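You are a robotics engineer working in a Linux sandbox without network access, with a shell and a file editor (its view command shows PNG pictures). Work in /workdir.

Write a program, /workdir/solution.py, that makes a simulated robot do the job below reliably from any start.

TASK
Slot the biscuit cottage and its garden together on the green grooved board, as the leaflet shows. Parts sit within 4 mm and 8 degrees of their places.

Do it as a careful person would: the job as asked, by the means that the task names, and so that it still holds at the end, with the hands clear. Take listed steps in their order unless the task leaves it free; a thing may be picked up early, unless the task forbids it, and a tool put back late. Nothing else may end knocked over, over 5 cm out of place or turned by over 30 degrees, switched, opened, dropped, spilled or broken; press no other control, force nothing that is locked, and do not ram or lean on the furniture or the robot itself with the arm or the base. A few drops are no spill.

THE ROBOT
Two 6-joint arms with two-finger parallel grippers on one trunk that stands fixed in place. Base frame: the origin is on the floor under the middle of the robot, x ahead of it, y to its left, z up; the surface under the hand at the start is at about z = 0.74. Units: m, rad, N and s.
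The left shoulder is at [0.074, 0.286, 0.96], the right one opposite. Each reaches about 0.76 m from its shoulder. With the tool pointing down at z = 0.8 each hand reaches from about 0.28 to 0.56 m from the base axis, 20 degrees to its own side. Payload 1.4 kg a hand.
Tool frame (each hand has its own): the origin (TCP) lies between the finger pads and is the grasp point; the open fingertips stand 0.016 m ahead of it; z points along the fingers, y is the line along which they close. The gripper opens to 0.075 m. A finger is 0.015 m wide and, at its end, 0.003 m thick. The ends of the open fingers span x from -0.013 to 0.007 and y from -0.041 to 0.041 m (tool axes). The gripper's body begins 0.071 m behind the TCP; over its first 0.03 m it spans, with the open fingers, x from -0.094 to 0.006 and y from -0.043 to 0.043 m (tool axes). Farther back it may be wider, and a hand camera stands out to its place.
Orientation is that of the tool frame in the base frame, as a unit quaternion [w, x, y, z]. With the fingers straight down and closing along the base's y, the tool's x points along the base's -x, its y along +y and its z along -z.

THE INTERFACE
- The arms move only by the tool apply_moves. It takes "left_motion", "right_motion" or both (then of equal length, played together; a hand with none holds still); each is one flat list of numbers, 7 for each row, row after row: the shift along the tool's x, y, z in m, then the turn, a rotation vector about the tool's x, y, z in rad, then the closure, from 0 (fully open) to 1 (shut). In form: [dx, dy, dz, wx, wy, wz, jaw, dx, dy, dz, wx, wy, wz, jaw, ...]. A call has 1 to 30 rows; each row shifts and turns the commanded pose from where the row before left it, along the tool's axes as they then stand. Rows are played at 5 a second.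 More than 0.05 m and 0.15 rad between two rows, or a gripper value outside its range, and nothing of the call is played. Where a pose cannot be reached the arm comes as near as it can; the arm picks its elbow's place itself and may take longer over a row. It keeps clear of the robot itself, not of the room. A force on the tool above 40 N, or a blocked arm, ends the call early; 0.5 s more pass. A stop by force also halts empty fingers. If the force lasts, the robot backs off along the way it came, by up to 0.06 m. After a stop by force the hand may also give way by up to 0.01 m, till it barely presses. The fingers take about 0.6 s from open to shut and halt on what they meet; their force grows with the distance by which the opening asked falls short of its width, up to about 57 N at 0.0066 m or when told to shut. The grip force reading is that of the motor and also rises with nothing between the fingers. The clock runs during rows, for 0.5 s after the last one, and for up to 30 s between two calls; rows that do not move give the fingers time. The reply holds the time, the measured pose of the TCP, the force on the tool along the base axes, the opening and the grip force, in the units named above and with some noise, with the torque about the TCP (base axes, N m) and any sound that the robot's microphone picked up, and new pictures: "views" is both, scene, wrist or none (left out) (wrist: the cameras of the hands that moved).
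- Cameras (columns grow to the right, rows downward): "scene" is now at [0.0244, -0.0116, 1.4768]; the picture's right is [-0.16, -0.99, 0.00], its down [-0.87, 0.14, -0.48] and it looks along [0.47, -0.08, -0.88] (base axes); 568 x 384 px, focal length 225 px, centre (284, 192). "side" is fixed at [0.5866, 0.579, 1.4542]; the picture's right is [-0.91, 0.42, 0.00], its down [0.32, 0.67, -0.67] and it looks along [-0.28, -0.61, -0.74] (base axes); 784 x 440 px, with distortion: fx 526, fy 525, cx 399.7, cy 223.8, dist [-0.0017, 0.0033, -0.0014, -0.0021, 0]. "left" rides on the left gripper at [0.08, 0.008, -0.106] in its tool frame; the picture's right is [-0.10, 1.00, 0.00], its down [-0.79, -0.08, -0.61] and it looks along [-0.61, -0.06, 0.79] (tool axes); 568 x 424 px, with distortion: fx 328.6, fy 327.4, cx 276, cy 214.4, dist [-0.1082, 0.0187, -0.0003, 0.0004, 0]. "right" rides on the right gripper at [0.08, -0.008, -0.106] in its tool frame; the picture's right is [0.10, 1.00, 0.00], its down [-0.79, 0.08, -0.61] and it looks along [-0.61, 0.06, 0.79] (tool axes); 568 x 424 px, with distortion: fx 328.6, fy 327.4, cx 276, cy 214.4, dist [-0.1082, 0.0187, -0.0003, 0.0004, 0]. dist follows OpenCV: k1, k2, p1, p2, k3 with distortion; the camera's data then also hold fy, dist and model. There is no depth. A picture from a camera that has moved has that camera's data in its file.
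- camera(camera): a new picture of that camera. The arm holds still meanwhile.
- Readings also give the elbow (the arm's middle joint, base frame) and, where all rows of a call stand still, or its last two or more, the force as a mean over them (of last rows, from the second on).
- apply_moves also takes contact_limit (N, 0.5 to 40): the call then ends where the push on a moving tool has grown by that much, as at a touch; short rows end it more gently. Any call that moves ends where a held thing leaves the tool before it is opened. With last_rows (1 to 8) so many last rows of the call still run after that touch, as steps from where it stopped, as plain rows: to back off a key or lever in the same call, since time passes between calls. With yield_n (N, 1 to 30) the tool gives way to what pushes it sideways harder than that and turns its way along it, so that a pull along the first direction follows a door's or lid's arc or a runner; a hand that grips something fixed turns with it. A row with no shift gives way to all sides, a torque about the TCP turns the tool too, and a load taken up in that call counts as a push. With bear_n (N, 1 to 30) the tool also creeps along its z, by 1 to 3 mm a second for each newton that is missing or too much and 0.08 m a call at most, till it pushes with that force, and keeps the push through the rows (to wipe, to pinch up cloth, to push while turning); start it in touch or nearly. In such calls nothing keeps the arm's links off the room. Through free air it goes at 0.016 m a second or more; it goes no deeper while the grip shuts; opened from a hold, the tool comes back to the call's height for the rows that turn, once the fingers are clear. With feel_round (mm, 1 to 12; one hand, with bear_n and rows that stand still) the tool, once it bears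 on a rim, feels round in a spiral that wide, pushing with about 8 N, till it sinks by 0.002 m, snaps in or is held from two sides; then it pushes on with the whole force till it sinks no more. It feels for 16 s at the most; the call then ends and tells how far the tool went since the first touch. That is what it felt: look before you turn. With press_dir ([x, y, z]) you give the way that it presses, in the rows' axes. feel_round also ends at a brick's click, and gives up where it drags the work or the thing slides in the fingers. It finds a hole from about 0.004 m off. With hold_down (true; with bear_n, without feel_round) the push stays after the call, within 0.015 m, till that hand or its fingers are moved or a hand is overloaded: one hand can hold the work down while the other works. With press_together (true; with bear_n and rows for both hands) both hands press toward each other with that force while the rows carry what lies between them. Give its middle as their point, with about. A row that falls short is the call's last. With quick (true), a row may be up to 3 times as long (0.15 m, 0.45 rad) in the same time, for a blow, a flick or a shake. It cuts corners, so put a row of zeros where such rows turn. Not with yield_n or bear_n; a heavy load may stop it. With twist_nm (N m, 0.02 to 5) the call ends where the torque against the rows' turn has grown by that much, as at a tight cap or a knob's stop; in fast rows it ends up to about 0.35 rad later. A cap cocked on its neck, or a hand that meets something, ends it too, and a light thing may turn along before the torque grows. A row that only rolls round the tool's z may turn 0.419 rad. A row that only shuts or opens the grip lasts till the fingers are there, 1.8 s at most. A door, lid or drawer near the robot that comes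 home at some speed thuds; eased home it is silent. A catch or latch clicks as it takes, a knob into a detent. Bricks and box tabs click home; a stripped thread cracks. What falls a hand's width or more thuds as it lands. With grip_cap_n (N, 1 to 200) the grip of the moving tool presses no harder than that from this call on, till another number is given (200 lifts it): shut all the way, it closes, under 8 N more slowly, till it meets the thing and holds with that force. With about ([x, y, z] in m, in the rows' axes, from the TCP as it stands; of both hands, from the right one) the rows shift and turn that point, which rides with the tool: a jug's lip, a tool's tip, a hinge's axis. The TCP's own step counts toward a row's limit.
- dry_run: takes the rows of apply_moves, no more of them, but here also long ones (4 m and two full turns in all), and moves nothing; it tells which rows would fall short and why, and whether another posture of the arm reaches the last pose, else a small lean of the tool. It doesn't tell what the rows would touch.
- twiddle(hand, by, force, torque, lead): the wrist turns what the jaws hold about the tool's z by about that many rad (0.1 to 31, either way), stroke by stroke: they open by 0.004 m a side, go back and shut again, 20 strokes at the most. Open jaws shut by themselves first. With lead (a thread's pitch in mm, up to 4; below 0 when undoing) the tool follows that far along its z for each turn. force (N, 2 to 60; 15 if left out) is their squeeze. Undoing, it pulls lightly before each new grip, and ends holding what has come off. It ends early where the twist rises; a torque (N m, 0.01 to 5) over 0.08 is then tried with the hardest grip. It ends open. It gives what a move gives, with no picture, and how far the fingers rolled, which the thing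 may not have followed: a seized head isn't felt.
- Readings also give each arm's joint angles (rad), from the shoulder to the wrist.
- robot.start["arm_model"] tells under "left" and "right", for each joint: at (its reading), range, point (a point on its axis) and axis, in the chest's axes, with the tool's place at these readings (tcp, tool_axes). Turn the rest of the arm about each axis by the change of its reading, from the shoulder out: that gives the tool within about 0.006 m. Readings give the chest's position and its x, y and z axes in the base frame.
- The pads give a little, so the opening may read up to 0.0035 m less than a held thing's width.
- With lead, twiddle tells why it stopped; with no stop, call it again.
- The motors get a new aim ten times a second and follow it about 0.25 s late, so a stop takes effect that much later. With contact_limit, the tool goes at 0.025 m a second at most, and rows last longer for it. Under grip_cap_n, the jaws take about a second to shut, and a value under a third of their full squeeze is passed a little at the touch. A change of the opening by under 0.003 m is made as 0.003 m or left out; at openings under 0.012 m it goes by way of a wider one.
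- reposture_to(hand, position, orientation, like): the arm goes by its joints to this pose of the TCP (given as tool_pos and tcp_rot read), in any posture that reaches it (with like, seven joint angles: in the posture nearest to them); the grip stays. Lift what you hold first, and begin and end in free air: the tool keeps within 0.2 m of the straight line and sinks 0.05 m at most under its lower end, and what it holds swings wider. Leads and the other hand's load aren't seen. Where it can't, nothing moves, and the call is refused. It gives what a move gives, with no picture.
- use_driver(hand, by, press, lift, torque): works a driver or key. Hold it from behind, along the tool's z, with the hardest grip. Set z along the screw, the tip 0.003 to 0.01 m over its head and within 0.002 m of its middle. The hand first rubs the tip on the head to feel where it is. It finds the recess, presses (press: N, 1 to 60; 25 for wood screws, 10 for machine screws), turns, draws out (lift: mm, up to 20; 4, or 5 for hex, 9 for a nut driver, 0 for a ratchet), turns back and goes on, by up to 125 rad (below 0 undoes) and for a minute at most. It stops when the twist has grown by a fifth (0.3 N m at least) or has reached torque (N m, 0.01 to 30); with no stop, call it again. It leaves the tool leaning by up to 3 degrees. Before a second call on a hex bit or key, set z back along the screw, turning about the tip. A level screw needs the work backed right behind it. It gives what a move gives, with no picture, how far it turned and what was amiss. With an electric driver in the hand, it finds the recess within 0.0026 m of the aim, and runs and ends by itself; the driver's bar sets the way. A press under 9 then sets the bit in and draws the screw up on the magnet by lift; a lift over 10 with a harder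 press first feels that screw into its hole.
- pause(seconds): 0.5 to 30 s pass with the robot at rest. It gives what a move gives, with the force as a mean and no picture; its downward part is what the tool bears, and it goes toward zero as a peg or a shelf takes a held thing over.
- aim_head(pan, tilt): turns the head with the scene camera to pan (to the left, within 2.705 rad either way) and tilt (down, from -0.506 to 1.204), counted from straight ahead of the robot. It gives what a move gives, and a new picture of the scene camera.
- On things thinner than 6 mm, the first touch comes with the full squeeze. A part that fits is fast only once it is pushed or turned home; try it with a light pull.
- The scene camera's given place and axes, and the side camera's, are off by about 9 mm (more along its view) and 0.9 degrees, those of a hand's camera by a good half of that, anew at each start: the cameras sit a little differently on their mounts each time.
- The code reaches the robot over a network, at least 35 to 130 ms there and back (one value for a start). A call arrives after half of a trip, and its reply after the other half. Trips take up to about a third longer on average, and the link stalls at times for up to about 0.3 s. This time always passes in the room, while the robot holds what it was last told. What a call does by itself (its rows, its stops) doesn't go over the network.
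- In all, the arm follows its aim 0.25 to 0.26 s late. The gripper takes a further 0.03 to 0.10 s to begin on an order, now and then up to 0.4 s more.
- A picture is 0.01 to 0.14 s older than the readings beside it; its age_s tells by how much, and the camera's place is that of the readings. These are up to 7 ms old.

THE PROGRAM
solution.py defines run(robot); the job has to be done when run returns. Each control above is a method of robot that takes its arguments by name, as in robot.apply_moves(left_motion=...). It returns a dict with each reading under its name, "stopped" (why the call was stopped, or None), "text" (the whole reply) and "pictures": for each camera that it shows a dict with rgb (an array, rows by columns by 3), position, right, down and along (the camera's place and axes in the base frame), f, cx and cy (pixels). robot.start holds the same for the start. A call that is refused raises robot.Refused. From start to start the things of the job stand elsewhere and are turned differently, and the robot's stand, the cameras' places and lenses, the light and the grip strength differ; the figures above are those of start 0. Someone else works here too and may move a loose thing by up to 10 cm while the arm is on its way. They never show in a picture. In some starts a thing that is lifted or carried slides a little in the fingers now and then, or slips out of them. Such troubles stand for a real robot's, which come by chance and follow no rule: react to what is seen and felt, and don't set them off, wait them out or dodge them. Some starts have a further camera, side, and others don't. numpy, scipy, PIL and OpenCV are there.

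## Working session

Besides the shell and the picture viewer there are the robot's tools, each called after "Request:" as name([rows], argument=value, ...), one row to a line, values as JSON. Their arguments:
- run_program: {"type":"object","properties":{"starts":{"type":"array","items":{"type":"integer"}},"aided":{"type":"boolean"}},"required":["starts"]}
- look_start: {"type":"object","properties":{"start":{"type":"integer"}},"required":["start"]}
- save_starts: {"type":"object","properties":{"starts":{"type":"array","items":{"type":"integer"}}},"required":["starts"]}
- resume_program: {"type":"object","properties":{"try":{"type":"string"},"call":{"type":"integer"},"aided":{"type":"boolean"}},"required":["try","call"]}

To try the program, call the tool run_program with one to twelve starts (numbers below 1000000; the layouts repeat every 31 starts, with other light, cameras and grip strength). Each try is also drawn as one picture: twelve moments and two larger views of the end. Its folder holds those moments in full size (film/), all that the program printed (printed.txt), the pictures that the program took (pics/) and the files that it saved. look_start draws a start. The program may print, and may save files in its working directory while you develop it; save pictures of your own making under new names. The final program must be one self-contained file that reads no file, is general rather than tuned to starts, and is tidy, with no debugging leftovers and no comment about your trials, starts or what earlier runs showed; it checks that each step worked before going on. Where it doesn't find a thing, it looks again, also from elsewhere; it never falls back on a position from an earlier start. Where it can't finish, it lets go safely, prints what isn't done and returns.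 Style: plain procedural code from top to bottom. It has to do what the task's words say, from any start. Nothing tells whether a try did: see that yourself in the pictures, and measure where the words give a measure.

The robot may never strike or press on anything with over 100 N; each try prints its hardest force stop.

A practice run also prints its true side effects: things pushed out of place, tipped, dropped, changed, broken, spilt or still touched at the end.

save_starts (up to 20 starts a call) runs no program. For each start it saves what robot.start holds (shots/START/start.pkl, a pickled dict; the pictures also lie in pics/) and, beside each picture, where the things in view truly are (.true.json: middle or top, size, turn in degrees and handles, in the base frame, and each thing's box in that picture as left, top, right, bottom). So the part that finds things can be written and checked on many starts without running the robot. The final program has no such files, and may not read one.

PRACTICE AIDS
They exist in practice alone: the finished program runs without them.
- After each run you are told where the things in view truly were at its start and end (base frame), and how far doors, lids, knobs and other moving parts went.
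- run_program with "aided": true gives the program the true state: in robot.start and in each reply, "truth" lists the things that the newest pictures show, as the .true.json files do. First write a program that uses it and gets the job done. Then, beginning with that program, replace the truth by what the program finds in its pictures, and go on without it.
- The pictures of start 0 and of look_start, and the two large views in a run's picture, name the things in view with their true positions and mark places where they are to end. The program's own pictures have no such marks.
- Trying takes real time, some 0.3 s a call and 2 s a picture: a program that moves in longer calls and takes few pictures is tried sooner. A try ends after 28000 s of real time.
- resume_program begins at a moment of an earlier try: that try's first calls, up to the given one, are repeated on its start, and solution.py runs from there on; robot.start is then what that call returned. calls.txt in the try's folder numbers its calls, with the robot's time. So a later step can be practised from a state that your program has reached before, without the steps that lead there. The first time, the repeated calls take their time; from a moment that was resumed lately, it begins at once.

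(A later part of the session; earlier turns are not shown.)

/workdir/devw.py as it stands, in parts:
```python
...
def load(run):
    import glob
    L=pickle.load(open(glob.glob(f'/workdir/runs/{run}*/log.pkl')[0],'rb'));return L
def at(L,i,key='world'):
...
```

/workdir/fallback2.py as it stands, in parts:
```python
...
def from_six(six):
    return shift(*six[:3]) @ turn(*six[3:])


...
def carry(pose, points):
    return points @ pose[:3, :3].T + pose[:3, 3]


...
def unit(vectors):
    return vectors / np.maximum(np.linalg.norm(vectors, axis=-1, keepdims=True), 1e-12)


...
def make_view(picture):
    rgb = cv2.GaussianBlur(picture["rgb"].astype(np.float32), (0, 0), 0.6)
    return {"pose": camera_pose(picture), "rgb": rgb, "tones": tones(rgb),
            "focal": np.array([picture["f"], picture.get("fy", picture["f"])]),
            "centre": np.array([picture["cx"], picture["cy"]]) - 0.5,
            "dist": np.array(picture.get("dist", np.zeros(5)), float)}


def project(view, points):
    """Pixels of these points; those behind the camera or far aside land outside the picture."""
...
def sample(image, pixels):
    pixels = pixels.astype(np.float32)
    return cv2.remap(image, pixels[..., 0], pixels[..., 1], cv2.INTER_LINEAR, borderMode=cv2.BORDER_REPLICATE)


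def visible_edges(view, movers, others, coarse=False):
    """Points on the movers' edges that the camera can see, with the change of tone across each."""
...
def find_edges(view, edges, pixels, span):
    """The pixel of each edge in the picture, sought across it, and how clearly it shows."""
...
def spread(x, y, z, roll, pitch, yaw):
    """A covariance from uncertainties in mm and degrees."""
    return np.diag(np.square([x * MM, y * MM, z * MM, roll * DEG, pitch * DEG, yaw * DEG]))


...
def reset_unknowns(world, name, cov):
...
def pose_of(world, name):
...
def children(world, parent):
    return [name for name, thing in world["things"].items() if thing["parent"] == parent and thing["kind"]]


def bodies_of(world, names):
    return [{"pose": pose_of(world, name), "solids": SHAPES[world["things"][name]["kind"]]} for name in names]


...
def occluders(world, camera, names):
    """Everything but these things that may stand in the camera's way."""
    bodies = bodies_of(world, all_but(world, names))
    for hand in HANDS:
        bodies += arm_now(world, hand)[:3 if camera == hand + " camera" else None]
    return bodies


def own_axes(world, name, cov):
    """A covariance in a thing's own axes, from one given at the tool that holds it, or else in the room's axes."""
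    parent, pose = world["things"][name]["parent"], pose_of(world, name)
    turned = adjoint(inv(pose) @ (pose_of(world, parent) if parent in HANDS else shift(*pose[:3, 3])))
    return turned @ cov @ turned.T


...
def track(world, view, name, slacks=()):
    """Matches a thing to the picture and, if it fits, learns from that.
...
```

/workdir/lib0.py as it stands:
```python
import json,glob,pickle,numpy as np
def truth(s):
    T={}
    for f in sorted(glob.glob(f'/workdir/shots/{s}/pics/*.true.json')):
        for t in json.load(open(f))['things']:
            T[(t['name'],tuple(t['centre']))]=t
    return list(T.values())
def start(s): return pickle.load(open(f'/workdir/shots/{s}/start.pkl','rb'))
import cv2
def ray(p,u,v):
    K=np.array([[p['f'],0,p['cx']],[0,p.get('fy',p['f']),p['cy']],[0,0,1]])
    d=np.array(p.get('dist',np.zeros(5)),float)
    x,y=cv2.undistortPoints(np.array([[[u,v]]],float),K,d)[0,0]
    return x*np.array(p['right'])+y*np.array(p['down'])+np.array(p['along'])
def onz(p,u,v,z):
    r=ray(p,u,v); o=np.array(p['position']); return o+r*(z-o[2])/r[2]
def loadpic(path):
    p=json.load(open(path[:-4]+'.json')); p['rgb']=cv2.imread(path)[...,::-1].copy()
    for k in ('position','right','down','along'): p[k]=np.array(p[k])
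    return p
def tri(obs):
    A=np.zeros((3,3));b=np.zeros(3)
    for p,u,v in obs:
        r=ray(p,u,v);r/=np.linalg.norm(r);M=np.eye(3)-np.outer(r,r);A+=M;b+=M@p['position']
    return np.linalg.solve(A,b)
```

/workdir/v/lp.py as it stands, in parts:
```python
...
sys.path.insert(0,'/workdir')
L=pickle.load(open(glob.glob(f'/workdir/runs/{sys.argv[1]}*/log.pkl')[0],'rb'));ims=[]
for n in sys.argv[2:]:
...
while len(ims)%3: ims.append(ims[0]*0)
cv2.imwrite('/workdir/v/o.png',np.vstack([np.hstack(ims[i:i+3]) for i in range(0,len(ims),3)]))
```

```bash
cd /workdir && cat core.py && cat > v/ov.py <<'EOF'
"""ov.py RUN name idx..: zoomed overlay of the model's edges of one thing"""
import sys; sys.path.insert(0,'/workdir')
from devw import *
import glob
L=pickle.load(open(glob.glob(f'/workdir/runs/{sys.argv[1]}*/log.pkl')[0],'rb'));name=sys.argv[2];ims=[]
for n in sys.argv[3:]:
    e=L[int(n)];w=e.get('after',e['world']);q=dict(e['pic']);q['rgb']=cv2.imdecode(q['rgb'],1);v=make_view(q);v['camera']=e['camera']+' camera';v['pose']=pose_of(w,v['camera'])
    ed=visible_edges(v,bodies_of(w,[name]),occluders(w,v['camera'],[name]))
    if ed is None: continue
    px=project(v,ed['points']);found,clear=find_edges(v,ed,px,2.5)
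    miss=((found-px)*ed['across']).sum(1);ok=(np.abs(miss)<1.05*ed['blur'])*(clear>.2)
    c=(px.max(0)+px.min(0))/2;h=max((px.max(0)-px.min(0)).max()/2+12,30);Z=250/h
    M=np.array([[Z,0,250-Z*c[0]],[0,Z,250-Z*c[1]]])
    im=cv2.warpAffine(q['rgb'][...,::-1].copy(),M,(500,500),flags=cv2.INTER_CUBIC);raw=im.copy()
    for p,o,cl in zip(px,ok,clear):
        cv2.circle(im,tuple(np.round(M@np.r_[p,1]).astype(int)),1,(0,200,0) if o else (0,0,255) if cl<=.2 else (255,0,0),-1)
    im=im[::-1,::-1].copy();raw=raw[::-1,::-1].copy()
    cv2.putText(im,f"{n} {e['camera']} {ed['weight']@ok/ed['weight'].sum():.2f}",(5,20),0,.6,(0,255,255),2);ims.append(np.vstack([raw,im]))
cv2.imwrite('/workdir/v/o.png',np.hstack(ims))
EOF
python3 v/ov.py 073_start159 "fence 2" 174 175 182
```

```text
import glob
for _f in sorted(glob.glob('/workdir/src/*.py')): exec(compile(open(_f).read(),_f,'exec'))
np.set_printoptions(suppress=True,linewidth=200)
def draw(view,movers,others,res=None,z=3,crop=None,flip=True):
    im=cv2.resize(view['rgb'].clip(0,255).astype('u1')[...,::-1],None,fx=z,fy=z,interpolation=cv2.INTER_CUBIC)
    e=visible_edges(view,movers,others)
    if e is not None:
        px=project(view,e['points']); f,c=find_edges(view,e,px,2.5); m=((f-px)*e['across']).sum(1)
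        for p,a,cc,mm in zip(px,e['across'],c,m):
            t=np.array([a[1],-a[0]])*.7; col=(255,0,0) if cc>.2 and abs(mm)<1.1 else (255,0,255)
            cv2.line(im,tuple((((p-t+.5)*z-.5)*16).astype(int)),tuple((((p+t+.5)*z-.5)*16).astype(int)),col,1,cv2.LINE_AA,4)
    if flip: im=im[::-1,::-1]
    if crop is not None: im=im[crop[1]*z:crop[3]*z,crop[0]*z:crop[2]*z]
    return im
def toolpose(r,h):
    T=np.eye(4);q=r[h+'_tcp_rot'];T[:3,:3]=Rotation.from_quat([*q[1:],q[0]]).as_matrix();T[:3,3]=r[h+'_tool_pos'];return T

def plot(series,w=300,h=300,lim=None):
    im=np.full((h,w,3),255,'u1');a=np.concatenate(series);lo,hi=lim or (a.min(),a.max())
    for g in range(int(np.ceil(lo/5))*5,int(hi)+1,5): y=int(h-1-(g-lo)/(hi-lo)*(h-1));cv2.line(im,(0,y),(w,y),(220,220,220));cv2.putText(im,str(g),(0,y),0,.35,(0,0,0))
    for s,c in zip(series,((0,0,0),(255,0,0),(0,0,255),(0,160,0))):
        P=np.c_[np.linspace(15,w-5,len(s)),h-1-(s-lo)/(hi-lo)*(h-1)].astype(int);cv2.polylines(im,[P],False,c,1,cv2.LINE_AA)
        for p in P: cv2.circle(im,tuple(p),2,c,-1)
    return im

def hs(l):
    H=max(i.shape[0] for i in l); return np.hstack([np.pad(i,((0,H-i.shape[0]),(0,0),(0,0))) for i in l])
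def vs(l):
    W=max(i.shape[1] for i in l); return np.vstack([np.pad(i,((0,0),(0,W-i.shape[1]),(0,0))) for i in l])
```

View /workdir/v/o.png

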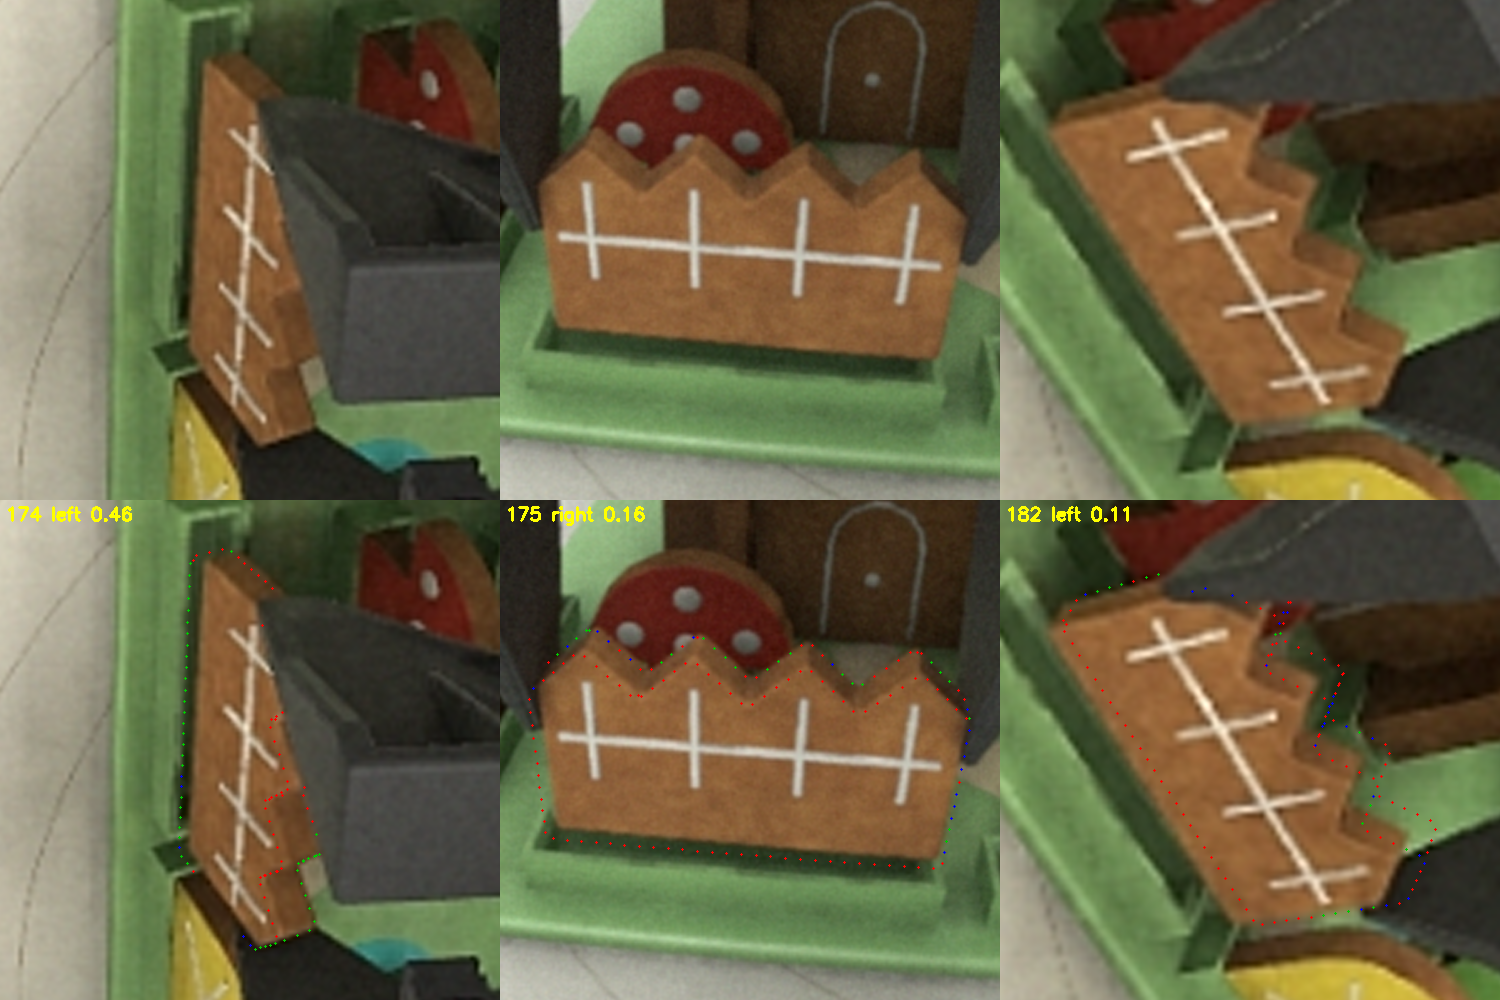

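```bash
cd /workdir && cat src/a_head.py | sed -n 1,60p && sed -n 1,152p src/b_solids.py && cat devrun.py
```

```text
"""Slots the biscuit cottage and its garden together on the grooved board."""
from contextlib import suppress
from functools import cache
from itertools import chain, islice, product

import cv2
import numpy as np
from scipy.spatial import ConvexHull, cKDTree
from scipy.spatial.transform import Rotation

MM = 0.001
DEG = np.pi / 180
TABLE_Z = 0.74
HANDS = ("left", "right")


# ---------------------------------------------------------------- poses (4 x 4)

def shift(x=0.0, y=0.0, z=0.0):
    pose = np.eye(4)
    pose[:3, 3] = x, y, z
    return pose


def turn(x=0.0, y=0.0, z=0.0):
    pose = np.eye(4)
    pose[:3, :3] = cv2.Rodrigues(np.array([x, y, z], float))[0]
    return pose


def from_six(six):
    return shift(*six[:3]) @ turn(*six[3:])


def to_six(pose):
    return np.r_[pose[:3, 3], Rotation.from_matrix(pose[:3, :3]).as_rotvec()]


def inv(pose):
    back = np.eye(4)
    back[:3, :3] = pose[:3, :3].T
    back[:3, 3] = -pose[:3, :3].T @ pose[:3, 3]
    return back


def carry(pose, points):
    return points @ pose[:3, :3].T + pose[:3, 3]


def adjoint(pose):
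    """Takes a small motion (shift, turn) from the pose's own axes to the outer ones."""
    matrix = np.kron(np.eye(2), pose[:3, :3])
    matrix[:3, 3:] = np.cross(pose[:3, 3], pose[:3, :3].T).T
    return matrix


def unit(vectors):
    return vectors / np.maximum(np.linalg.norm(vectors, axis=-1, keepdims=True), 1e-12)


# ---------------------------------------------------------------- solids

PAINTS = {
    "mat": (215, 210, 200), "rack": (205, 204, 200), "lawn": (140, 185, 115),
    "rail": (165, 215, 135), "pond": (65, 175, 170), "path": (230, 212, 175),
    "biscuit": (170, 105, 55), "leaf": (115, 160, 60), "fir": (45, 105, 60),
    "red": (190, 45, 45), "yellow": (205, 175, 55), "pink": (228, 140, 155),
    "finger": (55, 55, 55),
}
PAINT = {name: i for i, name in enumerate(PAINTS)}
RGB = np.array(list(PAINTS.values()), float)
UPRIGHT = turn(x=90 * DEG)


def rectangle(x, y, length, width):
    return np.array([(-1, -1), (1, -1), (1, 1), (-1, 1)]) * (length / 2, width / 2) + (x, y)


def ellipse(x, y, a, b, count=36):
    angle = np.arange(count) * 2 * np.pi / count
    return np.c_[x + a * np.cos(angle), y + b * np.sin(angle)]


def mirrored(half):
    """The whole outline from its right half, listed from the foot to the top."""
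    half = np.array(half, float)
    return np.r_[half, half[half[:, 0] > 0][::-1] * (-1, 1)]


def spaced(a, b, step):
    count = max(1, round(np.linalg.norm(b - a) / step))
    return a + (b - a) * ((np.arange(count)[:, None] + 0.5) / count)


def within_outline(a, b, uv):
    u, v = uv[:, :1], uv[:, 1:2]
    slope = (b[:, 0] - a[:, 0]) / (b[:, 1] - a[:, 1] + 1e-15)
    crossed = ((a[:, 1] > v) != (b[:, 1] > v)) & (u < a[:, 0] + (v - a[:, 1]) * slope)
    return crossed.sum(1) % 2 == 1


def prism(loops, low, high, face, side, frame=np.eye(4), step=3.0):
    """An outline (anticlockwise, then holes clockwise; mm) drawn out from low to high.

    Its edge points are what pictures are matched with; its skin is what the hands keep clear of."""
    loops = [np.array(loop, float) * MM for loop in loops]
    low, high, step = low * MM, high * MM, step * MM
    a = np.concatenate(loops)
    b = np.concatenate([np.roll(loop, -1, 0) for loop in loops])
    way = unit(b - a)
    before = unit(a - np.concatenate([np.roll(loop, 1, 0) for loop in loops]))
    levels = (low, high) if high - low > MM else (high,)
    lines = [(np.r_[p, z], np.r_[q, z]) for p, q in zip(a, b) for z in levels]
    lines += [(np.r_[p, low], np.r_[p, high]) for p in a[(way * before).sum(1) < 0.85] if len(levels) == 2]
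    rows = [spaced(p, q, step) for p, q in lines]
    tangents = np.concatenate([np.tile(unit(q - p), (len(row), 1)) for row, (p, q) in zip(rows, lines)])
    points = np.concatenate(rows)
    grid = np.mgrid[a[:, 0].min():a[:, 0].max():0.004, a[:, 1].min():a[:, 1].max():0.004].reshape(2, -1).T
    grid = grid[within_outline(a, b, grid)]
    skin = np.concatenate([points] + [np.c_[grid, np.full(len(grid), z)] for z in levels])
    return {"frame": frame, "a": a, "b": b, "out": np.c_[way[:, 1], -way[:, 0]],
            "box": np.array([np.r_[a.min(0), low], np.r_[a.max(0), high]]),
            "face": PAINT[face], "side": PAINT[side], "skin": carry(frame, skin),
            "points": carry(frame, points), "tangents": tangents @ frame[:3, :3].T, "normals": 0 * points}


def lump(corners, paint, step):
    """The convex body round these corners (mm), with a skin of points this far apart."""
    corners = np.array(corners, float) * MM
    hull = ConvexHull(corners)
    skin = np.concatenate([spaced(p, c, step * MM / 2) for a, b, c in corners[hull.simplices]
                           for p in spaced(a, b, step * MM / 2)])
    skin = np.r_[corners, skin]
    skin = skin[np.unique(np.round(skin / (step * MM)), axis=0, return_index=True)[1]]
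    none = np.zeros((0, 3))
    return {"frame": np.eye(4), "planes": np.unique(hull.equations.round(7), axis=0), "face": PAINT[paint],
            "box": np.array([corners.min(0), corners.max(0)]), "skin": skin, "pad": (0.6 * step - 1.8) * MM,
            "points": none, "tangents": none, "normals": none}


def dome(profile, paint):
    """A round body from its (radius, height) profile; its outline in a picture depends on the view."""
    solid = lump([(x, y, z) for radius, z in profile for x, y in ellipse(0, 0, radius, radius, 20)], paint, 4)
    ring = ellipse(0, 0, 1, 1, 30)
    points = [np.c_[ring * profile[0, 0], np.zeros(len(ring))]]
    tangents, normals = [np.c_[ring[:, ::-1] * (-1, 1), np.zeros(len(ring))]], [0 * points[0]]
    for a, b in zip(profile, profile[1:]):
        up, out = unit(b - a) * (-1, 1)
        for radius, z in spaced(a, b, 2.5):
            points.append(np.c_[ring * radius, np.full(len(ring), z)])
            normals.append(np.c_[ring * out, np.full(len(ring), up)])
            tangents.append(0 * points[0])
    return dict(solid, points=np.concatenate(points) * MM, tangents=np.concatenate(tangents),
                normals=np.concatenate(normals))


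def hit_prism(solid, eye, rays):
    a, b, out = solid["a"], solid["b"], solid["out"]
    low, high = solid["box"][:, 2]
    front = ((eye[:2] - a) * out).sum(1)
    rate = rays[:, :2] @ out.T
    far = -front / np.minimum(rate, -1e-12)
    along = ((eye[:2] - a) * (b - a)).sum(1) + far * (rays[:, :2] @ (b - a).T)
    level = eye[2] + far * rays[:, 2:]
    met = (front > 0) & (along >= 0) & (along <= ((b - a) ** 2).sum(1)) & (level >= low) & (level <= high)
    far = np.where(met & (rate < 0), far, np.inf)
    normal = np.c_[out[far.argmin(1)], np.zeros(len(rays))]
    far = far.min(1)
    paint = np.full(len(rays), solid["side"])
    if not low <= eye[2] <= high:
        cap = (np.clip(eye[2], low, high) - eye[2]) / rays[:, 2]
        met = (cap > 0) & within_outline(a, b, eye[:2] + cap[:, None] * rays[:, :2])
        far[met], paint[met], normal[met] = cap[met], solid["face"], (0, 0, np.sign(eye[2] - high))
    return far, paint, normal


def hit_lump(solid, eye, rays):
    planes = solid["planes"]
    rate = rays @ planes[:, :3].T + 1e-15
    far = -(planes[:, :3] @ eye + planes[:, 3]) / rate
    enter = np.where(rate < 0, far, -np.inf)
    leave = np.where(rate > 0, far, np.inf).min(1)
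    far = np.where((enter.max(1) < leave) & (leave > 0), enter.max(1), np.inf)
    return far, np.full(len(rays), solid["face"]), planes[enter.argmax(1), :3]


def cast(bodies, eye, rays):
    """Distance, paint, surface normal and body number of what each ray meets first."""
    far = np.where(rays[:, 2] < 0, (TABLE_Z - 0.01 - eye[2]) / np.minimum(rays[:, 2], -1e-9), 9.0)
    paint = np.full(len(rays), PAINT["mat"])
    normal = np.tile((0.0, 0.0, 1.0), (len(rays), 1))
    owner = np.full(len(rays), -1)
    for number, body in enumerate(bodies):
        for solid in body["solids"]:
            frame = body["pose"] @ solid["frame"]
            start = carry(inv(frame), eye)
            to_middle = frame[:3, :3] @ (solid["box"].mean(0) - start)
            radius = np.linalg.norm(solid["box"][1] - solid["box"][0]) / 2
            near = np.flatnonzero(to_middle @ to_middle - (rays @ to_middle) ** 2 < radius ** 2)
            local = rays[near] @ frame[:3, :3] + 1e-15
            slabs = (solid["box"][:, None] + [[[-1e-6]], [[1e-6]]] - start) / local
            inside = slabs.min(0).max(1) < slabs.max(0).min(1)
            if inside.any():
                near = near[inside]
                t, p, n = (hit_lump if "planes" in solid else hit_prism)(solid, start, local[inside])
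                first = t < far[near]
                near = near[first]
                far[near], paint[near], owner[near] = t[first], p[first], number
                normal[near] = n[first] @ frame[:3, :3].T
    return far, paint, normal, owner


"""dev wrapper: logs world snapshots at each picture, and prints what the helpers do"""
import sys,time,copy,pickle
import core
from core import *
LOG=[];T0=time.time()
def say(*a): print('%4d'%(time.time()-T0),*a,flush=True)
def snap(w): return copy.deepcopy({k:(v.astype('f8') if k=='cov' else v) for k,v in w.items() if k not in('robot','reading','lens')})|{'reading':{k:v for k,v in w['reading'].items() if k not in('pictures','arm_model')}}
def f(x,k=1e3,n=1): return np.round(np.asarray(x,float)*k,n)
def six(x): return '%s %s'%(f(x[:3]),f(x[3:],1/DEG))
class Spy:
    def __init__(s,r): s.r=r;s.start=r.start;s.Refused=r.Refused;s.n=0;s.truth=None
    def __getattr__(s,k):
        def call(**a):
            r=getattr(s.r,k)(**a);s.n+=1;s.last=r
            if r.get('truth'): s.truth=r['truth']
            ex=[l for l in r['text'].split('\n') if 'sound' in l or 'reach' in l or 'leant' in l or 'clear of' in l]
            if r.get('stopped') or ex: say('  !! call',s.n,k,r.get('stopped'),ex)
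            return r
        return call
def wrap(name,after):
    g=getattr(core,name)
    def h(*a,**k):
        r=g(*a,**k);after(r,*a,**k);return r
    setattr(core,name,h)
def _look(v,w,c):
    pic=dict(w['robot'].last['pictures'][c]);pic['rgb']=cv2.imencode('.png',pic['rgb'])[1]
    LOG.append({'world':snap(w),'camera':c,'pic':pic,'call':w['robot'].n,'truth':w['robot'].truth});v['no']=len(LOG)-1
wrap('look',_look)
_track=core.track
def track_(w,v,name,*a,**k):
    b=inv(pose_of(w,v['camera']))@pose_of(w,name);l=w['things'][name]['local'].copy();r=_track(w,v,name,*a,**k)
    say('   pic',v.get('no'),v['camera'][:5],name,None if r is None else round(r,2),'rel',f(np.linalg.norm(to_six(inv(b)@inv(pose_of(w,v['camera']))@pose_of(w,name))[:3])),'own',six(to_six(inv(l)@w['things'][name]['local'])),true_off(w,name) if w['things'][name]['parent'] in('board',*HANDS) else '')
    if 'no' in v: LOG[v['no']]['after']=snap(w)
    return r
core.track=track_
wrap('travel',lambda r,w,h,*a,**k:say('  travel',h,r,f(pose_of(w,h)[:3,3],1,3),'lead',six(core.lead_of(w,h)),'call',w['robot'].n))
def main(robot,body):
    out=sys.stdout;sys.stdout=open('dev.txt','w',buffering=1)
    try: body(Spy(robot))
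    except Exception:
        import traceback;traceback.print_exc(file=sys.stdout);traceback.print_exc(file=out)
    finally:
        pickle.dump(LOG,open('log.pkl','wb'));pickle.dump(STEPS,open('steps.pkl','wb'));sys.stdout=out
        pickle.dump([x for h in HANDS for x in [e for e in LOG if e['camera']==h][:1]],open('lens.pkl','wb'))
def desc(p):
    T=p['grip']['tool'];return '%s %s %s%+d at %s tilt %d cost %.1f to %s %s'%(p['pick']['name'],p['hand'],'face' if p['grip']['width']<.012 else 'edge',round(np.degrees(np.arctan2(T[2,0],-T[2,2]))),f(T[:3,3],n=0),round(to_six(p['place']['tilt'])[3]/DEG),p['cost'],p['place']['parent'],f(p['place']['local'][:2,3],n=0))
_take=core.take
def take_(w,p):
    say('TAKE',desc(p),'call',w['robot'].n);r=_take(w,p);say(' took',r,w['reading'][p['hand']+'_grip_width'],w['reading'][p['hand']+'_gripper_force'],'call',w['robot'].n);return r
core.take=take_
def _set(r,w,h,g,n,seat):
    k=w['things'][n]['kind'];say(' set',r,n,'misfit',f(min(dev_misfit(w,n,q) for q in PLACES[k]),1),'pre',' '.join(TR),'call',w['robot'].n,'t',w['reading']['t']);TR.clear()
_seek=core.seek
def seek_(w,n):
    b=pose_of(w,n)[:3,3];say('SEEK',n,f(b,n=0),'call',w['robot'].n);r=_seek(w,n);say(' sought',r,n,f(pose_of(w,n)[:3,3],n=0));return r
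core.seek=seek_
_rake=core.rake
def rake_(w,n,t,d):
    say('RAKE',n,six(to_six(pose_of(w,n))),'way',f(pose_of(w,n)[:2,:3]@t,1,2),f(d),'call',w['robot'].n);r=_rake(w,n,t,d);say(' raked',r,n,six(to_six(pose_of(w,n))));return r
core.rake=rake_
wrap('table_sightings',lambda r,w,v,n,*a:say('   sight',n,[(round(float(s),2),*f(p[:2,3],n=0).tolist()) for s,p in r]))
wrap('set_in',_set)
_off=core.offset_from;TR=[]
def off_(w,n,t,way):
    r=_off(w,n,t,way);h=w['things'][n]['parent'];e='%.1f/%.1f/%.0f'%(r[0]*1e3,r[1]*1e3,-(pose_of(w,h)[:3,:3]@core.lead_of(w,h)[:3])@way*1e3)
    if not TR or TR[-1]!=e: TR.append(e)
    return r
core.offset_from=off_
def _low(r,*a): say('  lower',r,' '.join(TR));TR.clear()
wrap('lower',_low)
def _lin(r,*a): say('  line',r,' '.join(TR));TR.clear()
wrap('line_up',_lin)
wrap('sway',lambda r,*a:TR.append('W'))
wrap('watch',lambda r,w,h,n,*a,**k:say('  watch',h,r,'dist',f(np.linalg.norm((pose_of(w,h+' camera')-pose_of(w,n[0]))[:3,3]),n=0)))
STEPS=[]
_open=core.open_work
def open_(w,k):
    if not STEPS or STEPS[-1]['call']!=w['robot'].n: STEPS.append({'call':w['robot'].n,'kind':k,'world':snap(w)})
    return _open(w,k)
core.open_work=open_
def restore(robot,run,call):
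    import glob
    d=glob.glob(f'/workdir/runs/{run}*/')[0];S=[s for s in pickle.load(open(d+'steps.pkl','rb')) if s['call']==call][0]
    w=S['world'];w.setdefault('drawn',np.zeros(3));w.setdefault('front',.2);w.setdefault('adrift',set());w['robot']=robot;robot.n=call;w['lens']={}
    for h in HANDS:
        q=dict(next(x for x in pickle.load(open(d+'lens.pkl','rb')) if x['camera']==h)['pic']);q['rgb']=cv2.imdecode(q['rgb'],1);w['lens'][h]=make_view(q);LOG.append({'camera':h,'pic':dict(q,rgb=cv2.imencode('.png',q['rgb'])[1]),'world':snap(w)})
    return w,S['kind']
def true_off(w,name):
    '''true minus estimated place of a part's middle against the board (board axes, mm)'''
    T=w['robot'].truth
    if not T: return ''
    k=w['things'][name]['kind'];B=[t for t in T if 'board' in t['name']];P=[t for t in T if t['name'].startswith(k)]
    if not(B and P) or k not in SKINS or k=='board': return ''
    Bt=shift(*B[0]['centre'][:2],TABLE_Z)@turn(z=B[0]['yaw']*DEG)
    e=carry(inv(pose_of(w,'board'))@pose_of(w,name),(SKINS[k].min(0)+SKINS[k].max(0))/2)
    t=min(P,key=lambda t:np.linalg.norm(carry(inv(Bt),np.array(t['centre']))-e))
    return 'TRUE-EST %s tilt %s/%.0f'%(f(carry(inv(Bt),np.array(t['centre']))-e),t['tilt'],np.degrees(np.arccos(pose_of(w,name)[2,2])))
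def _reach(r,w,h,g,*a): say('   reach',r,six(to_six(inv(g)@pose_of(w,h))),'call',w['robot'].n)
wrap('reach',_reach)
def _survey(r,w):
    say('survey',r)
    for n in children(w,None): say('  ',n,six(to_six(pose_of(w,n))))
wrap('survey',_survey)
wrap('build',lambda r,w,k:r or say('FAILED',k))
_review=core.review
def review_(w): say('REVIEW call',w['robot'].n);_review(w)
core.review=review_
def _end(r,w):
    say('END t',w['reading']['t'],'cpu',round(time.process_time()),'open',{k:len(_open(w,k)[0]) for k in ORDER if _open(w,k)[0]})
    say('  worst',max((min(dev_misfit(w,n,q) for q in PLACES[t['kind']]),n) for n,t in w['things'].items() if t['kind'] in PLACES))
wrap('clear_hands',_end)
def dev_misfit(w,n,q):
    return core.misfit(w,n,pose_of(w,'board')@q)
wrap('measure_room',lambda r,w,v:say('  room wall',f(w['wall'],n=0),'leaflet',f(w['leaflet'],n=0)))
wrap('squeeze',lambda r,w,h,*a:say('   squeezed',f(w['reading'][h+'_grip_width']),w['reading'][h+'_gripper_force']))

PLAYS=open('plays.txt','w',buffering=1) if 'runs' not in __import__('os').listdir('.') else None
def _play(r,w,h,*a,**k):
    if PLAYS:
        R=w['reading'];T=read_pose(R,h);L=core.lead_of(w,h)
        print(w['robot'].n,h[0],'t',R['t'],'pos',f(T[:3,3]),'lead',f(T[:3,:3]@L[:3]),f(T[:3,:3]@L[3:],1/DEG),'dq',f(joints_for(SHOULDER[h],w['aim'][h])-w['joints'][h],n=0),'q',f(w['joints'][h],1,2),'F',R.get(h+'_force'),f(R[h+'_grip_width']),R[h+'_gripper_force'],file=PLAYS)
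wrap('play',_play)

def tilt_of(P): return round(float(np.degrees(np.arccos(np.clip(P[2,2],-1,1)))))
def _lp(r,w,k,clues,near):
    say('   likely',[(round(float(s),2),*f(carry(p,SKINS[k].mean(0)),n=0).tolist(),tilt_of(p)) for s,p in r]);LOG[-1]['likely']=(k,near,r)
wrap('likely_poses',_lp)
def _ft(r,w,n,near):
    k=w['things'][n]['kind'];P=pose_of(w,n);T=[t for t in w['robot'].truth or [] if t['name'].startswith(k)];m=carry(P,(SKINS[k].min(0)+SKINS[k].max(0))/2)
    t=min(T,key=lambda t:np.linalg.norm(t['centre']-m),default=None)
    say('  tumbled',r,n,f(m,n=0),'tilt',tilt_of(P),t and (f(t['centre'],n=0),t.get('tilt')))
wrap('find_tumbled',_ft)
```

```bash
cd /workdir && cat > v/bench.py <<'EOF'
"""bench.py VARIANT RUNGLOB: repeatability of fits of held parts from perturbed starts"""
import sys,os; sys.path.insert(0,'/workdir')
import core
from core import *
import glob,pickle,copy
V=sys.argv[1]
if V!='A': exec(open(f'/workdir/v/var{V}.py').read(),core.__dict__)
cases='/workdir/v/cases.pkl'
if not os.path.exists(cases):
    C=[];rnd=np.random.default_rng(0)
    for d in sorted(glob.glob('/workdir/runs/07[123]_*')):
        L=pickle.load(open(d+'/log.pkl','rb'));txt=open(d+'/dev.txt').read().split('\n');seen=set()
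        for l in txt:
            p=l.split()
            if len(p)>5 and p[1]=='pic' and p[2]!='None':
                n=int(p[2]);name=l.split(p[3],1)[1].split(' rel')[0].strip().rsplit(' ',1)[0];e=L[n];w=e.get('after',e['world'])
                if name in w['things'] and w['things'][name]['parent'] in HANDS and (n,name) not in seen and 'None rel' not in l:
                    seen.add((n,name));k=w['things'][name]['kind']
                    if rnd.random()<(0.12 if k=='fence' else 0.2): C.append((d.split('/')[-1],n,name,w,e['pic'],e['camera']))
    pickle.dump(C,open(cases,'wb'))
C=pickle.load(open(cases,'rb'));R=[]
for no,(run,n,name,w,q,cam) in enumerate(C):
    k=w['things'][name]['kind']
    if len(sys.argv)>2 and k not in sys.argv[2:]: continue
    q=dict(q);q['rgb']=cv2.imdecode(q['rgb'],1);v=make_view(q);v['camera']=cam+' camera';v['pose']=pose_of(w,v['camera'])
    frame=pose_of(w,name);sight=carry(inv(frame),v['pose'][:3,3])
    if k in HALF_OUTLINES and abs(unit(sight)[1])<0.3: continue
    others=core.occluders(w,v['camera'],[name]);prior=own_axes(w,name,IN_HAND+spread(1,.3,1,.3,3,.3))+FIT_ERROR
    rnd=np.random.default_rng(no);out=[];skin=SKINS[k][::11]
    for i in range(5):
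        f0=frame@from_six(rnd.multivariate_normal(np.zeros(6),prior)*(i>0))
        r=core.fit(v,[{'pose':f0,'solids':core.SHAPES[k]}],others,f0,prior)
        if r: P=f0@from_six(r['six']);out.append((r['share'],P,np.linalg.inv(r['cov'])))
    if len(out)<5: continue
    best=max(out,key=lambda o:o[0]);px=[project(v,carry(o[1],skin)) for o in out];pb=project(v,carry(best[1],skin))
    dev=[np.linalg.norm(p-pb,axis=1).max()*np.linalg.norm(sight)/330*1e3 for p in px]
    R.append((run,n,k,cam==w['things'][name]['parent'],[o[0] for o in out],dev,best[1],frame))
pickle.dump(R,open(f'/workdir/v/bench{V}.pkl','wb'))
for k in ORDER:
    r=[x for x in R if x[2]==k]
    if not r: continue
    s=np.array([x[4] for x in r]);d=np.array([x[5] for x in r]);g=d<1.0
    print('%-13s n %3d best share p10 %.2f med %.2f | off>1mm %.2f >2mm %.2f | good&acc %.2f bad&acc %.3f'%(k,len(r),np.percentile(s.max(1),10),np.median(s.max(1)),(d>1).mean(),(d>2).mean(),(g&(s>=.45)).mean(),((d>1.5)&(s>=.45)).mean()))
EOF
cat > v/varB.py <<'EOF'
def edge_response(view, edges, pixels, coarse):
    scale = np.ones_like(edges["step"])
    scale[:, 0] = 0.15 if coarse else np.interp(np.linalg.norm(edges["step"][:, 1:], axis=1), (0.25, 0.6), (0.67, 0.2))
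    across = edges["across"][:, None] * (2.0 if coarse else 1.3)
    seen = (sample(view["tones"], pixels + across) - sample(view["tones"], pixels - across)) * scale[:, None]
    step = edges["step"] * scale
    match = (seen * step[:, None]).sum(2) / np.maximum((step * step).sum(1), 0.03)[:, None]
    alike = (unit(seen) * unit(step)[:, None]).sum(2)
    return np.maximum(match, 0) * np.maximum(alike, 0) ** (4 if coarse else 2)
EOF
time python3 v/bench.py A
```

```text
Traceback (most recent call last):
  File "/workdir/v/bench.py", line 12, in <module>
    L=pickle.load(open(d+'/log.pkl','rb'));txt=open(d+'/dev.txt').read().split('\n');seen=set()
                  ~~~~^^^^^^^^^^^^^^^^^^^
FileNotFoundError: [Errno 2] No such file or directory: '/workdir/runs/071_start149/log.pkl'

real	0m2.351s
user	0m2.092s
sys	0m0.123s
```

```bash
cd /workdir && ls runs/*/log.pkl | wc -l; ls runs/*/log.pkl | tail -50 | tr '\n' ' '; df -h . | tail -1; sed -i "s#sorted(glob.glob('/workdir/runs/07\[123\]_\*'))#sorted(os.path.dirname(x) for x in glob.glob('/workdir/runs/07[023]_*/log.pkl'))#" v/bench.py; time python3 v/bench.py A
```

```text
123
runs/056_start101/log.pkl runs/056_start106/log.pkl runs/056_start99/log.pkl runs/057_start102/log.pkl runs/057_start107/log.pkl runs/057_start110/log.pkl runs/057_start94/log.pkl runs/057_start95/log.pkl runs/057_start97/log.pkl runs/058_start126/log.pkl runs/058_start127/log.pkl runs/058_start128/log.pkl runs/058_start129/log.pkl runs/058_start130/log.pkl runs/058_start131/log.pkl runs/058_start132/log.pkl runs/058_start133/log.pkl runs/059_start127/log.pkl runs/060_start134/log.pkl runs/060_start135/log.pkl runs/060_start136/log.pkl runs/060_start137/log.pkl runs/060_start138/log.pkl runs/060_start139/log.pkl runs/060_start140/log.pkl runs/060_start141/log.pkl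 runs/066_start142/log.pkl runs/066_start143/log.pkl runs/066_start144/log.pkl runs/066_start145/log.pkl runs/066_start146/log.pkl runs/066_start147/log.pkl runs/066_start148/log.pkl runs/066_start149/log.pkl runs/072_start150/log.pkl runs/072_start151/log.pkl runs/072_start152/log.pkl runs/072_start153/log.pkl runs/072_start154/log.pkl runs/072_start155/log.pkl runs/072_start156/log.pkl runs/072_start157/log.pkl runs/073_start150/log.pkl runs/073_start156/log.pkl runs/073_start157/log.pkl runs/073_start158/log.pkl runs/073_start159/log.pkl runs/073_start160/log.pkl runs/073_start161/log.pkl runs/073_start162/log.pkl /dev/vda        252G   23G   59G  28% /
cleft tree    n  16 best share p10 0.68 med 0.72 | off>1mm 0.05 >2mm 0.00 | good&acc 0.95 bad&acc 0.013
wall          n  27 best share p10 0.53 med 0.67 | off>1mm 0.16 >2mm 0.04 | good&acc 0.84 bad&acc 0.044
pointed tree  n   8 best share p10 0.74 med 0.80 | off>1mm 0.15 >2mm 0.00 | good&acc 0.85 bad&acc 0.075
gable         n  21 best share p10 0.61 med 0.69 | off>1mm 0.09 >2mm 0.02 | good&acc 0.91 bad&acc 0.019
roof          n  18 best share p10 0.84 med 0.90 | off>1mm 0.07 >2mm 0.03 | good&acc 0.93 bad&acc 0.033
toadstool     n   8 best share p10 0.48 med 0.64 | off>1mm 0.38 >2mm 0.12 | good&acc 0.60 bad&acc 0.150
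frog          n  14 best share p10 0.38 med 0.53 | off>1mm 0.24 >2mm 0.06 | good&acc 0.51 bad&acc 0.029
gumdrop       n  17 best share p10 0.74 med 0.89 | off>1mm 0.31 >2mm 0.07 | good&acc 0.69 bad&acc 0.082
gate          n   8 best share p10 0.62 med 0.78 | off>1mm 0.23 >2mm 0.07 | good&acc 0.78 bad&acc 0.100
fence         n  19 best share p10 0.52 med 0.67 | off>1mm 0.20 >2mm 0.08 | good&acc 0.80 bad&acc 0.095
real	1m32.932s
user	1m27.003s
sys	0m2.933s
```

```bash
cd /workdir && rm v/cases.pkl && sed -i "s/(0.12 if k=='fence' else 0.2)/(0.5 if k in('fence','gate') else 0.9 if k in ('frog','toadstool') else 0.3)/; s#07\[023\]_#0[67][0236]_#" v/bench.py && (timeout 560 python3 v/bench.py A > v/bA.txt 2>&1 &) ; sleep 45; timeout 520 python3 v/bench.py B > v/bB.txt 2>&1; cat v/bA.txt v/bB.txt
```

```text
cleft tree    n  27 best share p10 0.64 med 0.73 | off>1mm 0.16 >2mm 0.07 | good&acc 0.84 bad&acc 0.089
wall          n  74 best share p10 0.55 med 0.68 | off>1mm 0.16 >2mm 0.06 | good&acc 0.83 bad&acc 0.105
pointed tree  n  32 best share p10 0.63 med 0.80 | off>1mm 0.14 >2mm 0.07 | good&acc 0.86 bad&acc 0.081
gable         n  50 best share p10 0.60 med 0.71 | off>1mm 0.12 >2mm 0.02 | good&acc 0.88 bad&acc 0.044
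roof          n  54 best share p10 0.76 med 0.88 | off>1mm 0.10 >2mm 0.02 | good&acc 0.89 bad&acc 0.033
toadstool     n 121 best share p10 0.48 med 0.73 | off>1mm 0.34 >2mm 0.12 | good&acc 0.63 bad&acc 0.121
frog          n 127 best share p10 0.42 med 0.58 | off>1mm 0.36 >2mm 0.10 | good&acc 0.49 bad&acc 0.063
gumdrop       n  67 best share p10 0.79 med 0.94 | off>1mm 0.30 >2mm 0.05 | good&acc 0.70 bad&acc 0.140
gate          n  71 best share p10 0.55 med 0.72 | off>1mm 0.35 >2mm 0.14 | good&acc 0.62 bad&acc 0.169
fence         n 293 best share p10 0.42 med 0.59 | off>1mm 0.31 >2mm 0.11 | good&acc 0.59 bad&acc 0.102
cleft tree    n  27 best share p10 0.72 med 0.84 | off>1mm 0.13 >2mm 0.05 | good&acc 0.87 bad&acc 0.059
wall          n  74 best share p10 0.63 med 0.71 | off>1mm 0.15 >2mm 0.05 | good&acc 0.85 bad&acc 0.084
pointed tree  n  32 best share p10 0.65 med 0.84 | off>1mm 0.18 >2mm 0.07 | good&acc 0.82 bad&acc 0.062
gable         n  50 best share p10 0.63 med 0.73 | off>1mm 0.10 >2mm 0.02 | good&acc 0.90 bad&acc 0.036
roof          n  54 best share p10 0.77 med 0.88 | off>1mm 0.07 >2mm 0.01 | good&acc 0.93 bad&acc 0.026
toadstool     n 121 best share p10 0.57 med 0.86 | off>1mm 0.31 >2mm 0.11 | good&acc 0.68 bad&acc 0.134
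frog          n 127 best share p10 0.57 med 0.73 | off>1mm 0.24 >2mm 0.04 | good&acc 0.76 bad&acc 0.080
gumdrop       n  67 best share p10 0.88 med 0.97 | off>1mm 0.33 >2mm 0.07 | good&acc 0.67 bad&acc 0.131
gate          n  71 best share p10 0.72 med 0.84 | off>1mm 0.30 >2mm 0.08 | good&acc 0.69 bad&acc 0.158
fence         n 293 best share p10 0.53 med 0.67 | off>1mm 0.26 >2mm 0.07 | good&acc 0.73 bad&acc 0.091
```

```bash
cd /workdir && cat > v/varC.py <<'EOF'
exec(open('/workdir/v/varB.py').read())
_ve=visible_edges
def visible_edges(view,movers,others,coarse=False):
    e=_ve(view,movers,others,coarse)
    if e: e["weight"]=e["weight"]*np.interp(np.linalg.norm(e["step"][:,1:],axis=1),(0.05,0.3),(0.4,1))
    return e
EOF
cat > v/fp.py <<'EOF'
"""fp.py VARIANT: shares of parts that are not there (empty board places, empty rack grooves) and of those that are"""
import sys,os; sys.path.insert(0,'/workdir')
import core
from core import *
import glob,pickle,copy
V=sys.argv[1]
if V!='A': exec(open(f'/workdir/v/var{V}.py').read(),core.__dict__)
C=pickle.load(open('/workdir/v/cases.pkl','rb'));rnd=np.random.default_rng(1);no,yes={},{}
for i,(run,n,name,w0,q,cam) in enumerate(C):
    k=w0['things'][name]['kind']
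    if cam==w0['things'][name]['parent'] or (k=='fence' and i%3): continue
    q=dict(q);q['rgb']=cv2.imdecode(q['rgb'],1);v=make_view(q);v['camera']=cam+' camera'
    # the held part taken to be in its seat already (it is 10-30 mm above), and a later part taken to be in place
    B=pose_of(w0,'board');near=min(PLACES[k],key=lambda p:np.linalg.norm((B@p-pose_of(w0,name))[:3,3]))
    later=[x for x in ORDER[ORDER.index(k)+1:] if x not in('roof','gumdrop','gable','pointed tree')]
    tests=[]
    if later: kk=later[rnd.integers(len(later))];tests.append((kk,PLACES[kk][rnd.integers(len(PLACES[kk]))],no))
    placed=[x for x in children(w0,'board')]
    if placed: x=placed[rnd.integers(len(placed))];tests.append((x,None,yes))
    for kk,loc,D in tests:
        w=copy.deepcopy(w0)
        if loc is None: nm=kk;kk=w['things'][nm]['kind'];reset_unknowns(w,nm,SETTLED)
        else: nm='ghost';put(w,nm,kk,'board',loc,SETTLED)
        s=core.track(w,v,nm,UNSETTLED)
        if s is not None: D.setdefault(kk,[]).append(s)
for k in ORDER:
    a,b=np.array(no.get(k,[0])),np.array(yes.get(k,[0]))
    print('%-13s absent n %3d med %.2f p90 %.2f max %.2f >=.45 %.2f >=.5 %.2f| present n %3d p10 %.2f med %.2f <.45 %.2f <.5 %.2f'%(k,len(a),np.median(a),np.percentile(a,90),a.max(),(a>=.45).mean(),(a>=.5).mean(),len(b),np.percentile(b,10),np.median(b),(b<.45).mean(),(b<.5).mean()))
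EOF
(timeout 560 python3 v/bench.py C > v/bC.txt 2>&1 &); for x in A B C; do timeout 180 python3 v/fp.py $x > v/f$x.txt 2>&1; done; tail -n 11 v/fA.txt v/fB.txt v/fC.txt v/bC.txt
```

```text
==> v/fA.txt <==
cleft tree    absent n   1 med 0.00 p90 0.00 max 0.00 >=.45 0.00 >=.5 0.00| present n  76 p10 0.67 med 0.80 <.45 0.00 <.5 0.01
wall          absent n   3 med 0.08 p90 0.10 max 0.11 >=.45 0.00 >=.5 0.00| present n  71 p10 0.31 med 0.76 <.45 0.20 <.5 0.25
pointed tree  absent n   1 med 0.00 p90 0.00 max 0.00 >=.45 0.00 >=.5 0.00| present n  19 p10 0.73 med 0.82 <.45 0.00 <.5 0.00
gable         absent n   1 med 0.00 p90 0.00 max 0.00 >=.45 0.00 >=.5 0.00| present n  56 p10 0.58 med 0.78 <.45 0.00 <.5 0.00
roof          absent n   1 med 0.00 p90 0.00 max 0.00 >=.45 0.00 >=.5 0.00| present n  45 p10 0.63 med 0.81 <.45 0.02 <.5 0.02
toadstool     absent n  23 med 0.00 p90 0.03 max 0.25 >=.45 0.00 >=.5 0.00| present n  22 p10 0.50 med 0.81 <.45 0.05 <.5 0.09
frog          absent n  41 med 0.09 p90 0.23 max 0.28 >=.45 0.00 >=.5 0.00| present n  12 p10 0.67 med 0.78 <.45 0.00 <.5 0.00
gumdrop       absent n   1 med 0.00 p90 0.00 max 0.00 >=.45 0.00 >=.5 0.00| present n   9 p10 0.81 med 0.88 <.45 0.00 <.5 0.00
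gate          absent n  82 med 0.06 p90 0.22 max 0.37 >=.45 0.00 >=.5 0.00| present n   5 p10 0.88 med 0.93 <.45 0.00 <.5 0.00
fence         absent n 121 med 0.10 p90 0.24 max 0.54 >=.45 0.01 >=.5 0.01| present n   4 p10 0.56 med 0.78 <.45 0.00 <.5 0.25

==> v/fB.txt <==
cleft tree    absent n   1 med 0.00 p90 0.00 max 0.00 >=.45 0.00 >=.5 0.00| present n  76 p10 0.73 med 0.83 <.45 0.00 <.5 0.00
wall          absent n   3 med 0.06 p90 0.10 max 0.11 >=.45 0.00 >=.5 0.00| present n  70 p10 0.36 med 0.79 <.45 0.16 <.5 0.23
pointed tree  absent n   1 med 0.00 p90 0.00 max 0.00 >=.45 0.00 >=.5 0.00| present n  19 p10 0.69 med 0.80 <.45 0.00 <.5 0.00
gable         absent n   1 med 0.00 p90 0.00 max 0.00 >=.45 0.00 >=.5 0.00| present n  56 p10 0.66 med 0.78 <.45 0.00 <.5 0.00
roof          absent n   1 med 0.00 p90 0.00 max 0.00 >=.45 0.00 >=.5 0.00| present n  45 p10 0.61 med 0.83 <.45 0.00 <.5 0.00
toadstool     absent n  23 med 0.00 p90 0.03 max 0.28 >=.45 0.00 >=.5 0.00| present n  22 p10 0.49 med 0.90 <.45 0.09 <.5 0.18
frog          absent n  44 med 0.11 p90 0.24 max 0.28 >=.45 0.00 >=.5 0.00| present n  12 p10 0.74 med 0.83 <.45 0.00 <.5 0.00
gumdrop       absent n   1 med 0.00 p90 0.00 max 0.00 >=.45 0.00 >=.5 0.00| present n   9 p10 0.88 med 0.98 <.45 0.00 <.5 0.00
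gate          absent n  81 med 0.06 p90 0.18 max 0.33 >=.45 0.00 >=.5 0.00| present n   5 p10 0.90 med 0.98 <.45 0.00 <.5 0.00
fence         absent n 122 med 0.10 p90 0.28 max 0.54 >=.45 0.01 >=.5 0.01| present n   4 p10 0.56 med 0.81 <.45 0.00 <.5 0.25

==> v/fC.txt <==
cleft tree    absent n   1 med 0.00 p90 0.00 max 0.00 >=.45 0.00 >=.5 0.00| present n  76 p10 0.73 med 0.85 <.45 0.00 <.5 0.00
wall          absent n   3 med 0.04 p90 0.05 max 0.06 >=.45 0.00 >=.5 0.00| present n  56 p10 0.69 med 0.87 <.45 0.02 <.5 0.02
pointed tree  absent n   1 med 0.00 p90 0.00 max 0.00 >=.45 0.00 >=.5 0.00| present n  19 p10 0.70 med 0.81 <.45 0.00 <.5 0.00
gable         absent n   1 med 0.00 p90 0.00 max 0.00 >=.45 0.00 >=.5 0.00| present n  56 p10 0.72 med 0.83 <.45 0.00 <.5 0.00
roof          absent n   1 med 0.00 p90 0.00 max 0.00 >=.45 0.00 >=.5 0.00| present n  44 p10 0.70 med 0.89 <.45 0.00 <.5 0.00
toadstool     absent n  23 med 0.00 p90 0.01 max 0.28 >=.45 0.00 >=.5 0.00| present n  22 p10 0.50 med 0.90 <.45 0.09 <.5 0.14
frog          absent n  42 med 0.11 p90 0.23 max 0.29 >=.45 0.00 >=.5 0.00| present n  12 p10 0.73 med 0.83 <.45 0.00 <.5 0.00
gumdrop       absent n   1 med 0.00 p90 0.00 max 0.00 >=.45 0.00 >=.5 0.00| present n   9 p10 0.88 med 0.98 <.45 0.00 <.5 0.00
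gate          absent n  81 med 0.04 p90 0.16 max 0.33 >=.45 0.00 >=.5 0.00| present n   5 p10 0.90 med 0.98 <.45 0.00 <.5 0.00
fence         absent n 119 med 0.05 p90 0.20 max 0.45 >=.45 0.01 >=.5 0.00| present n   4 p10 0.61 med 0.81 <.45 0.00 <.5 0.00

==> v/bC.txt <==
```

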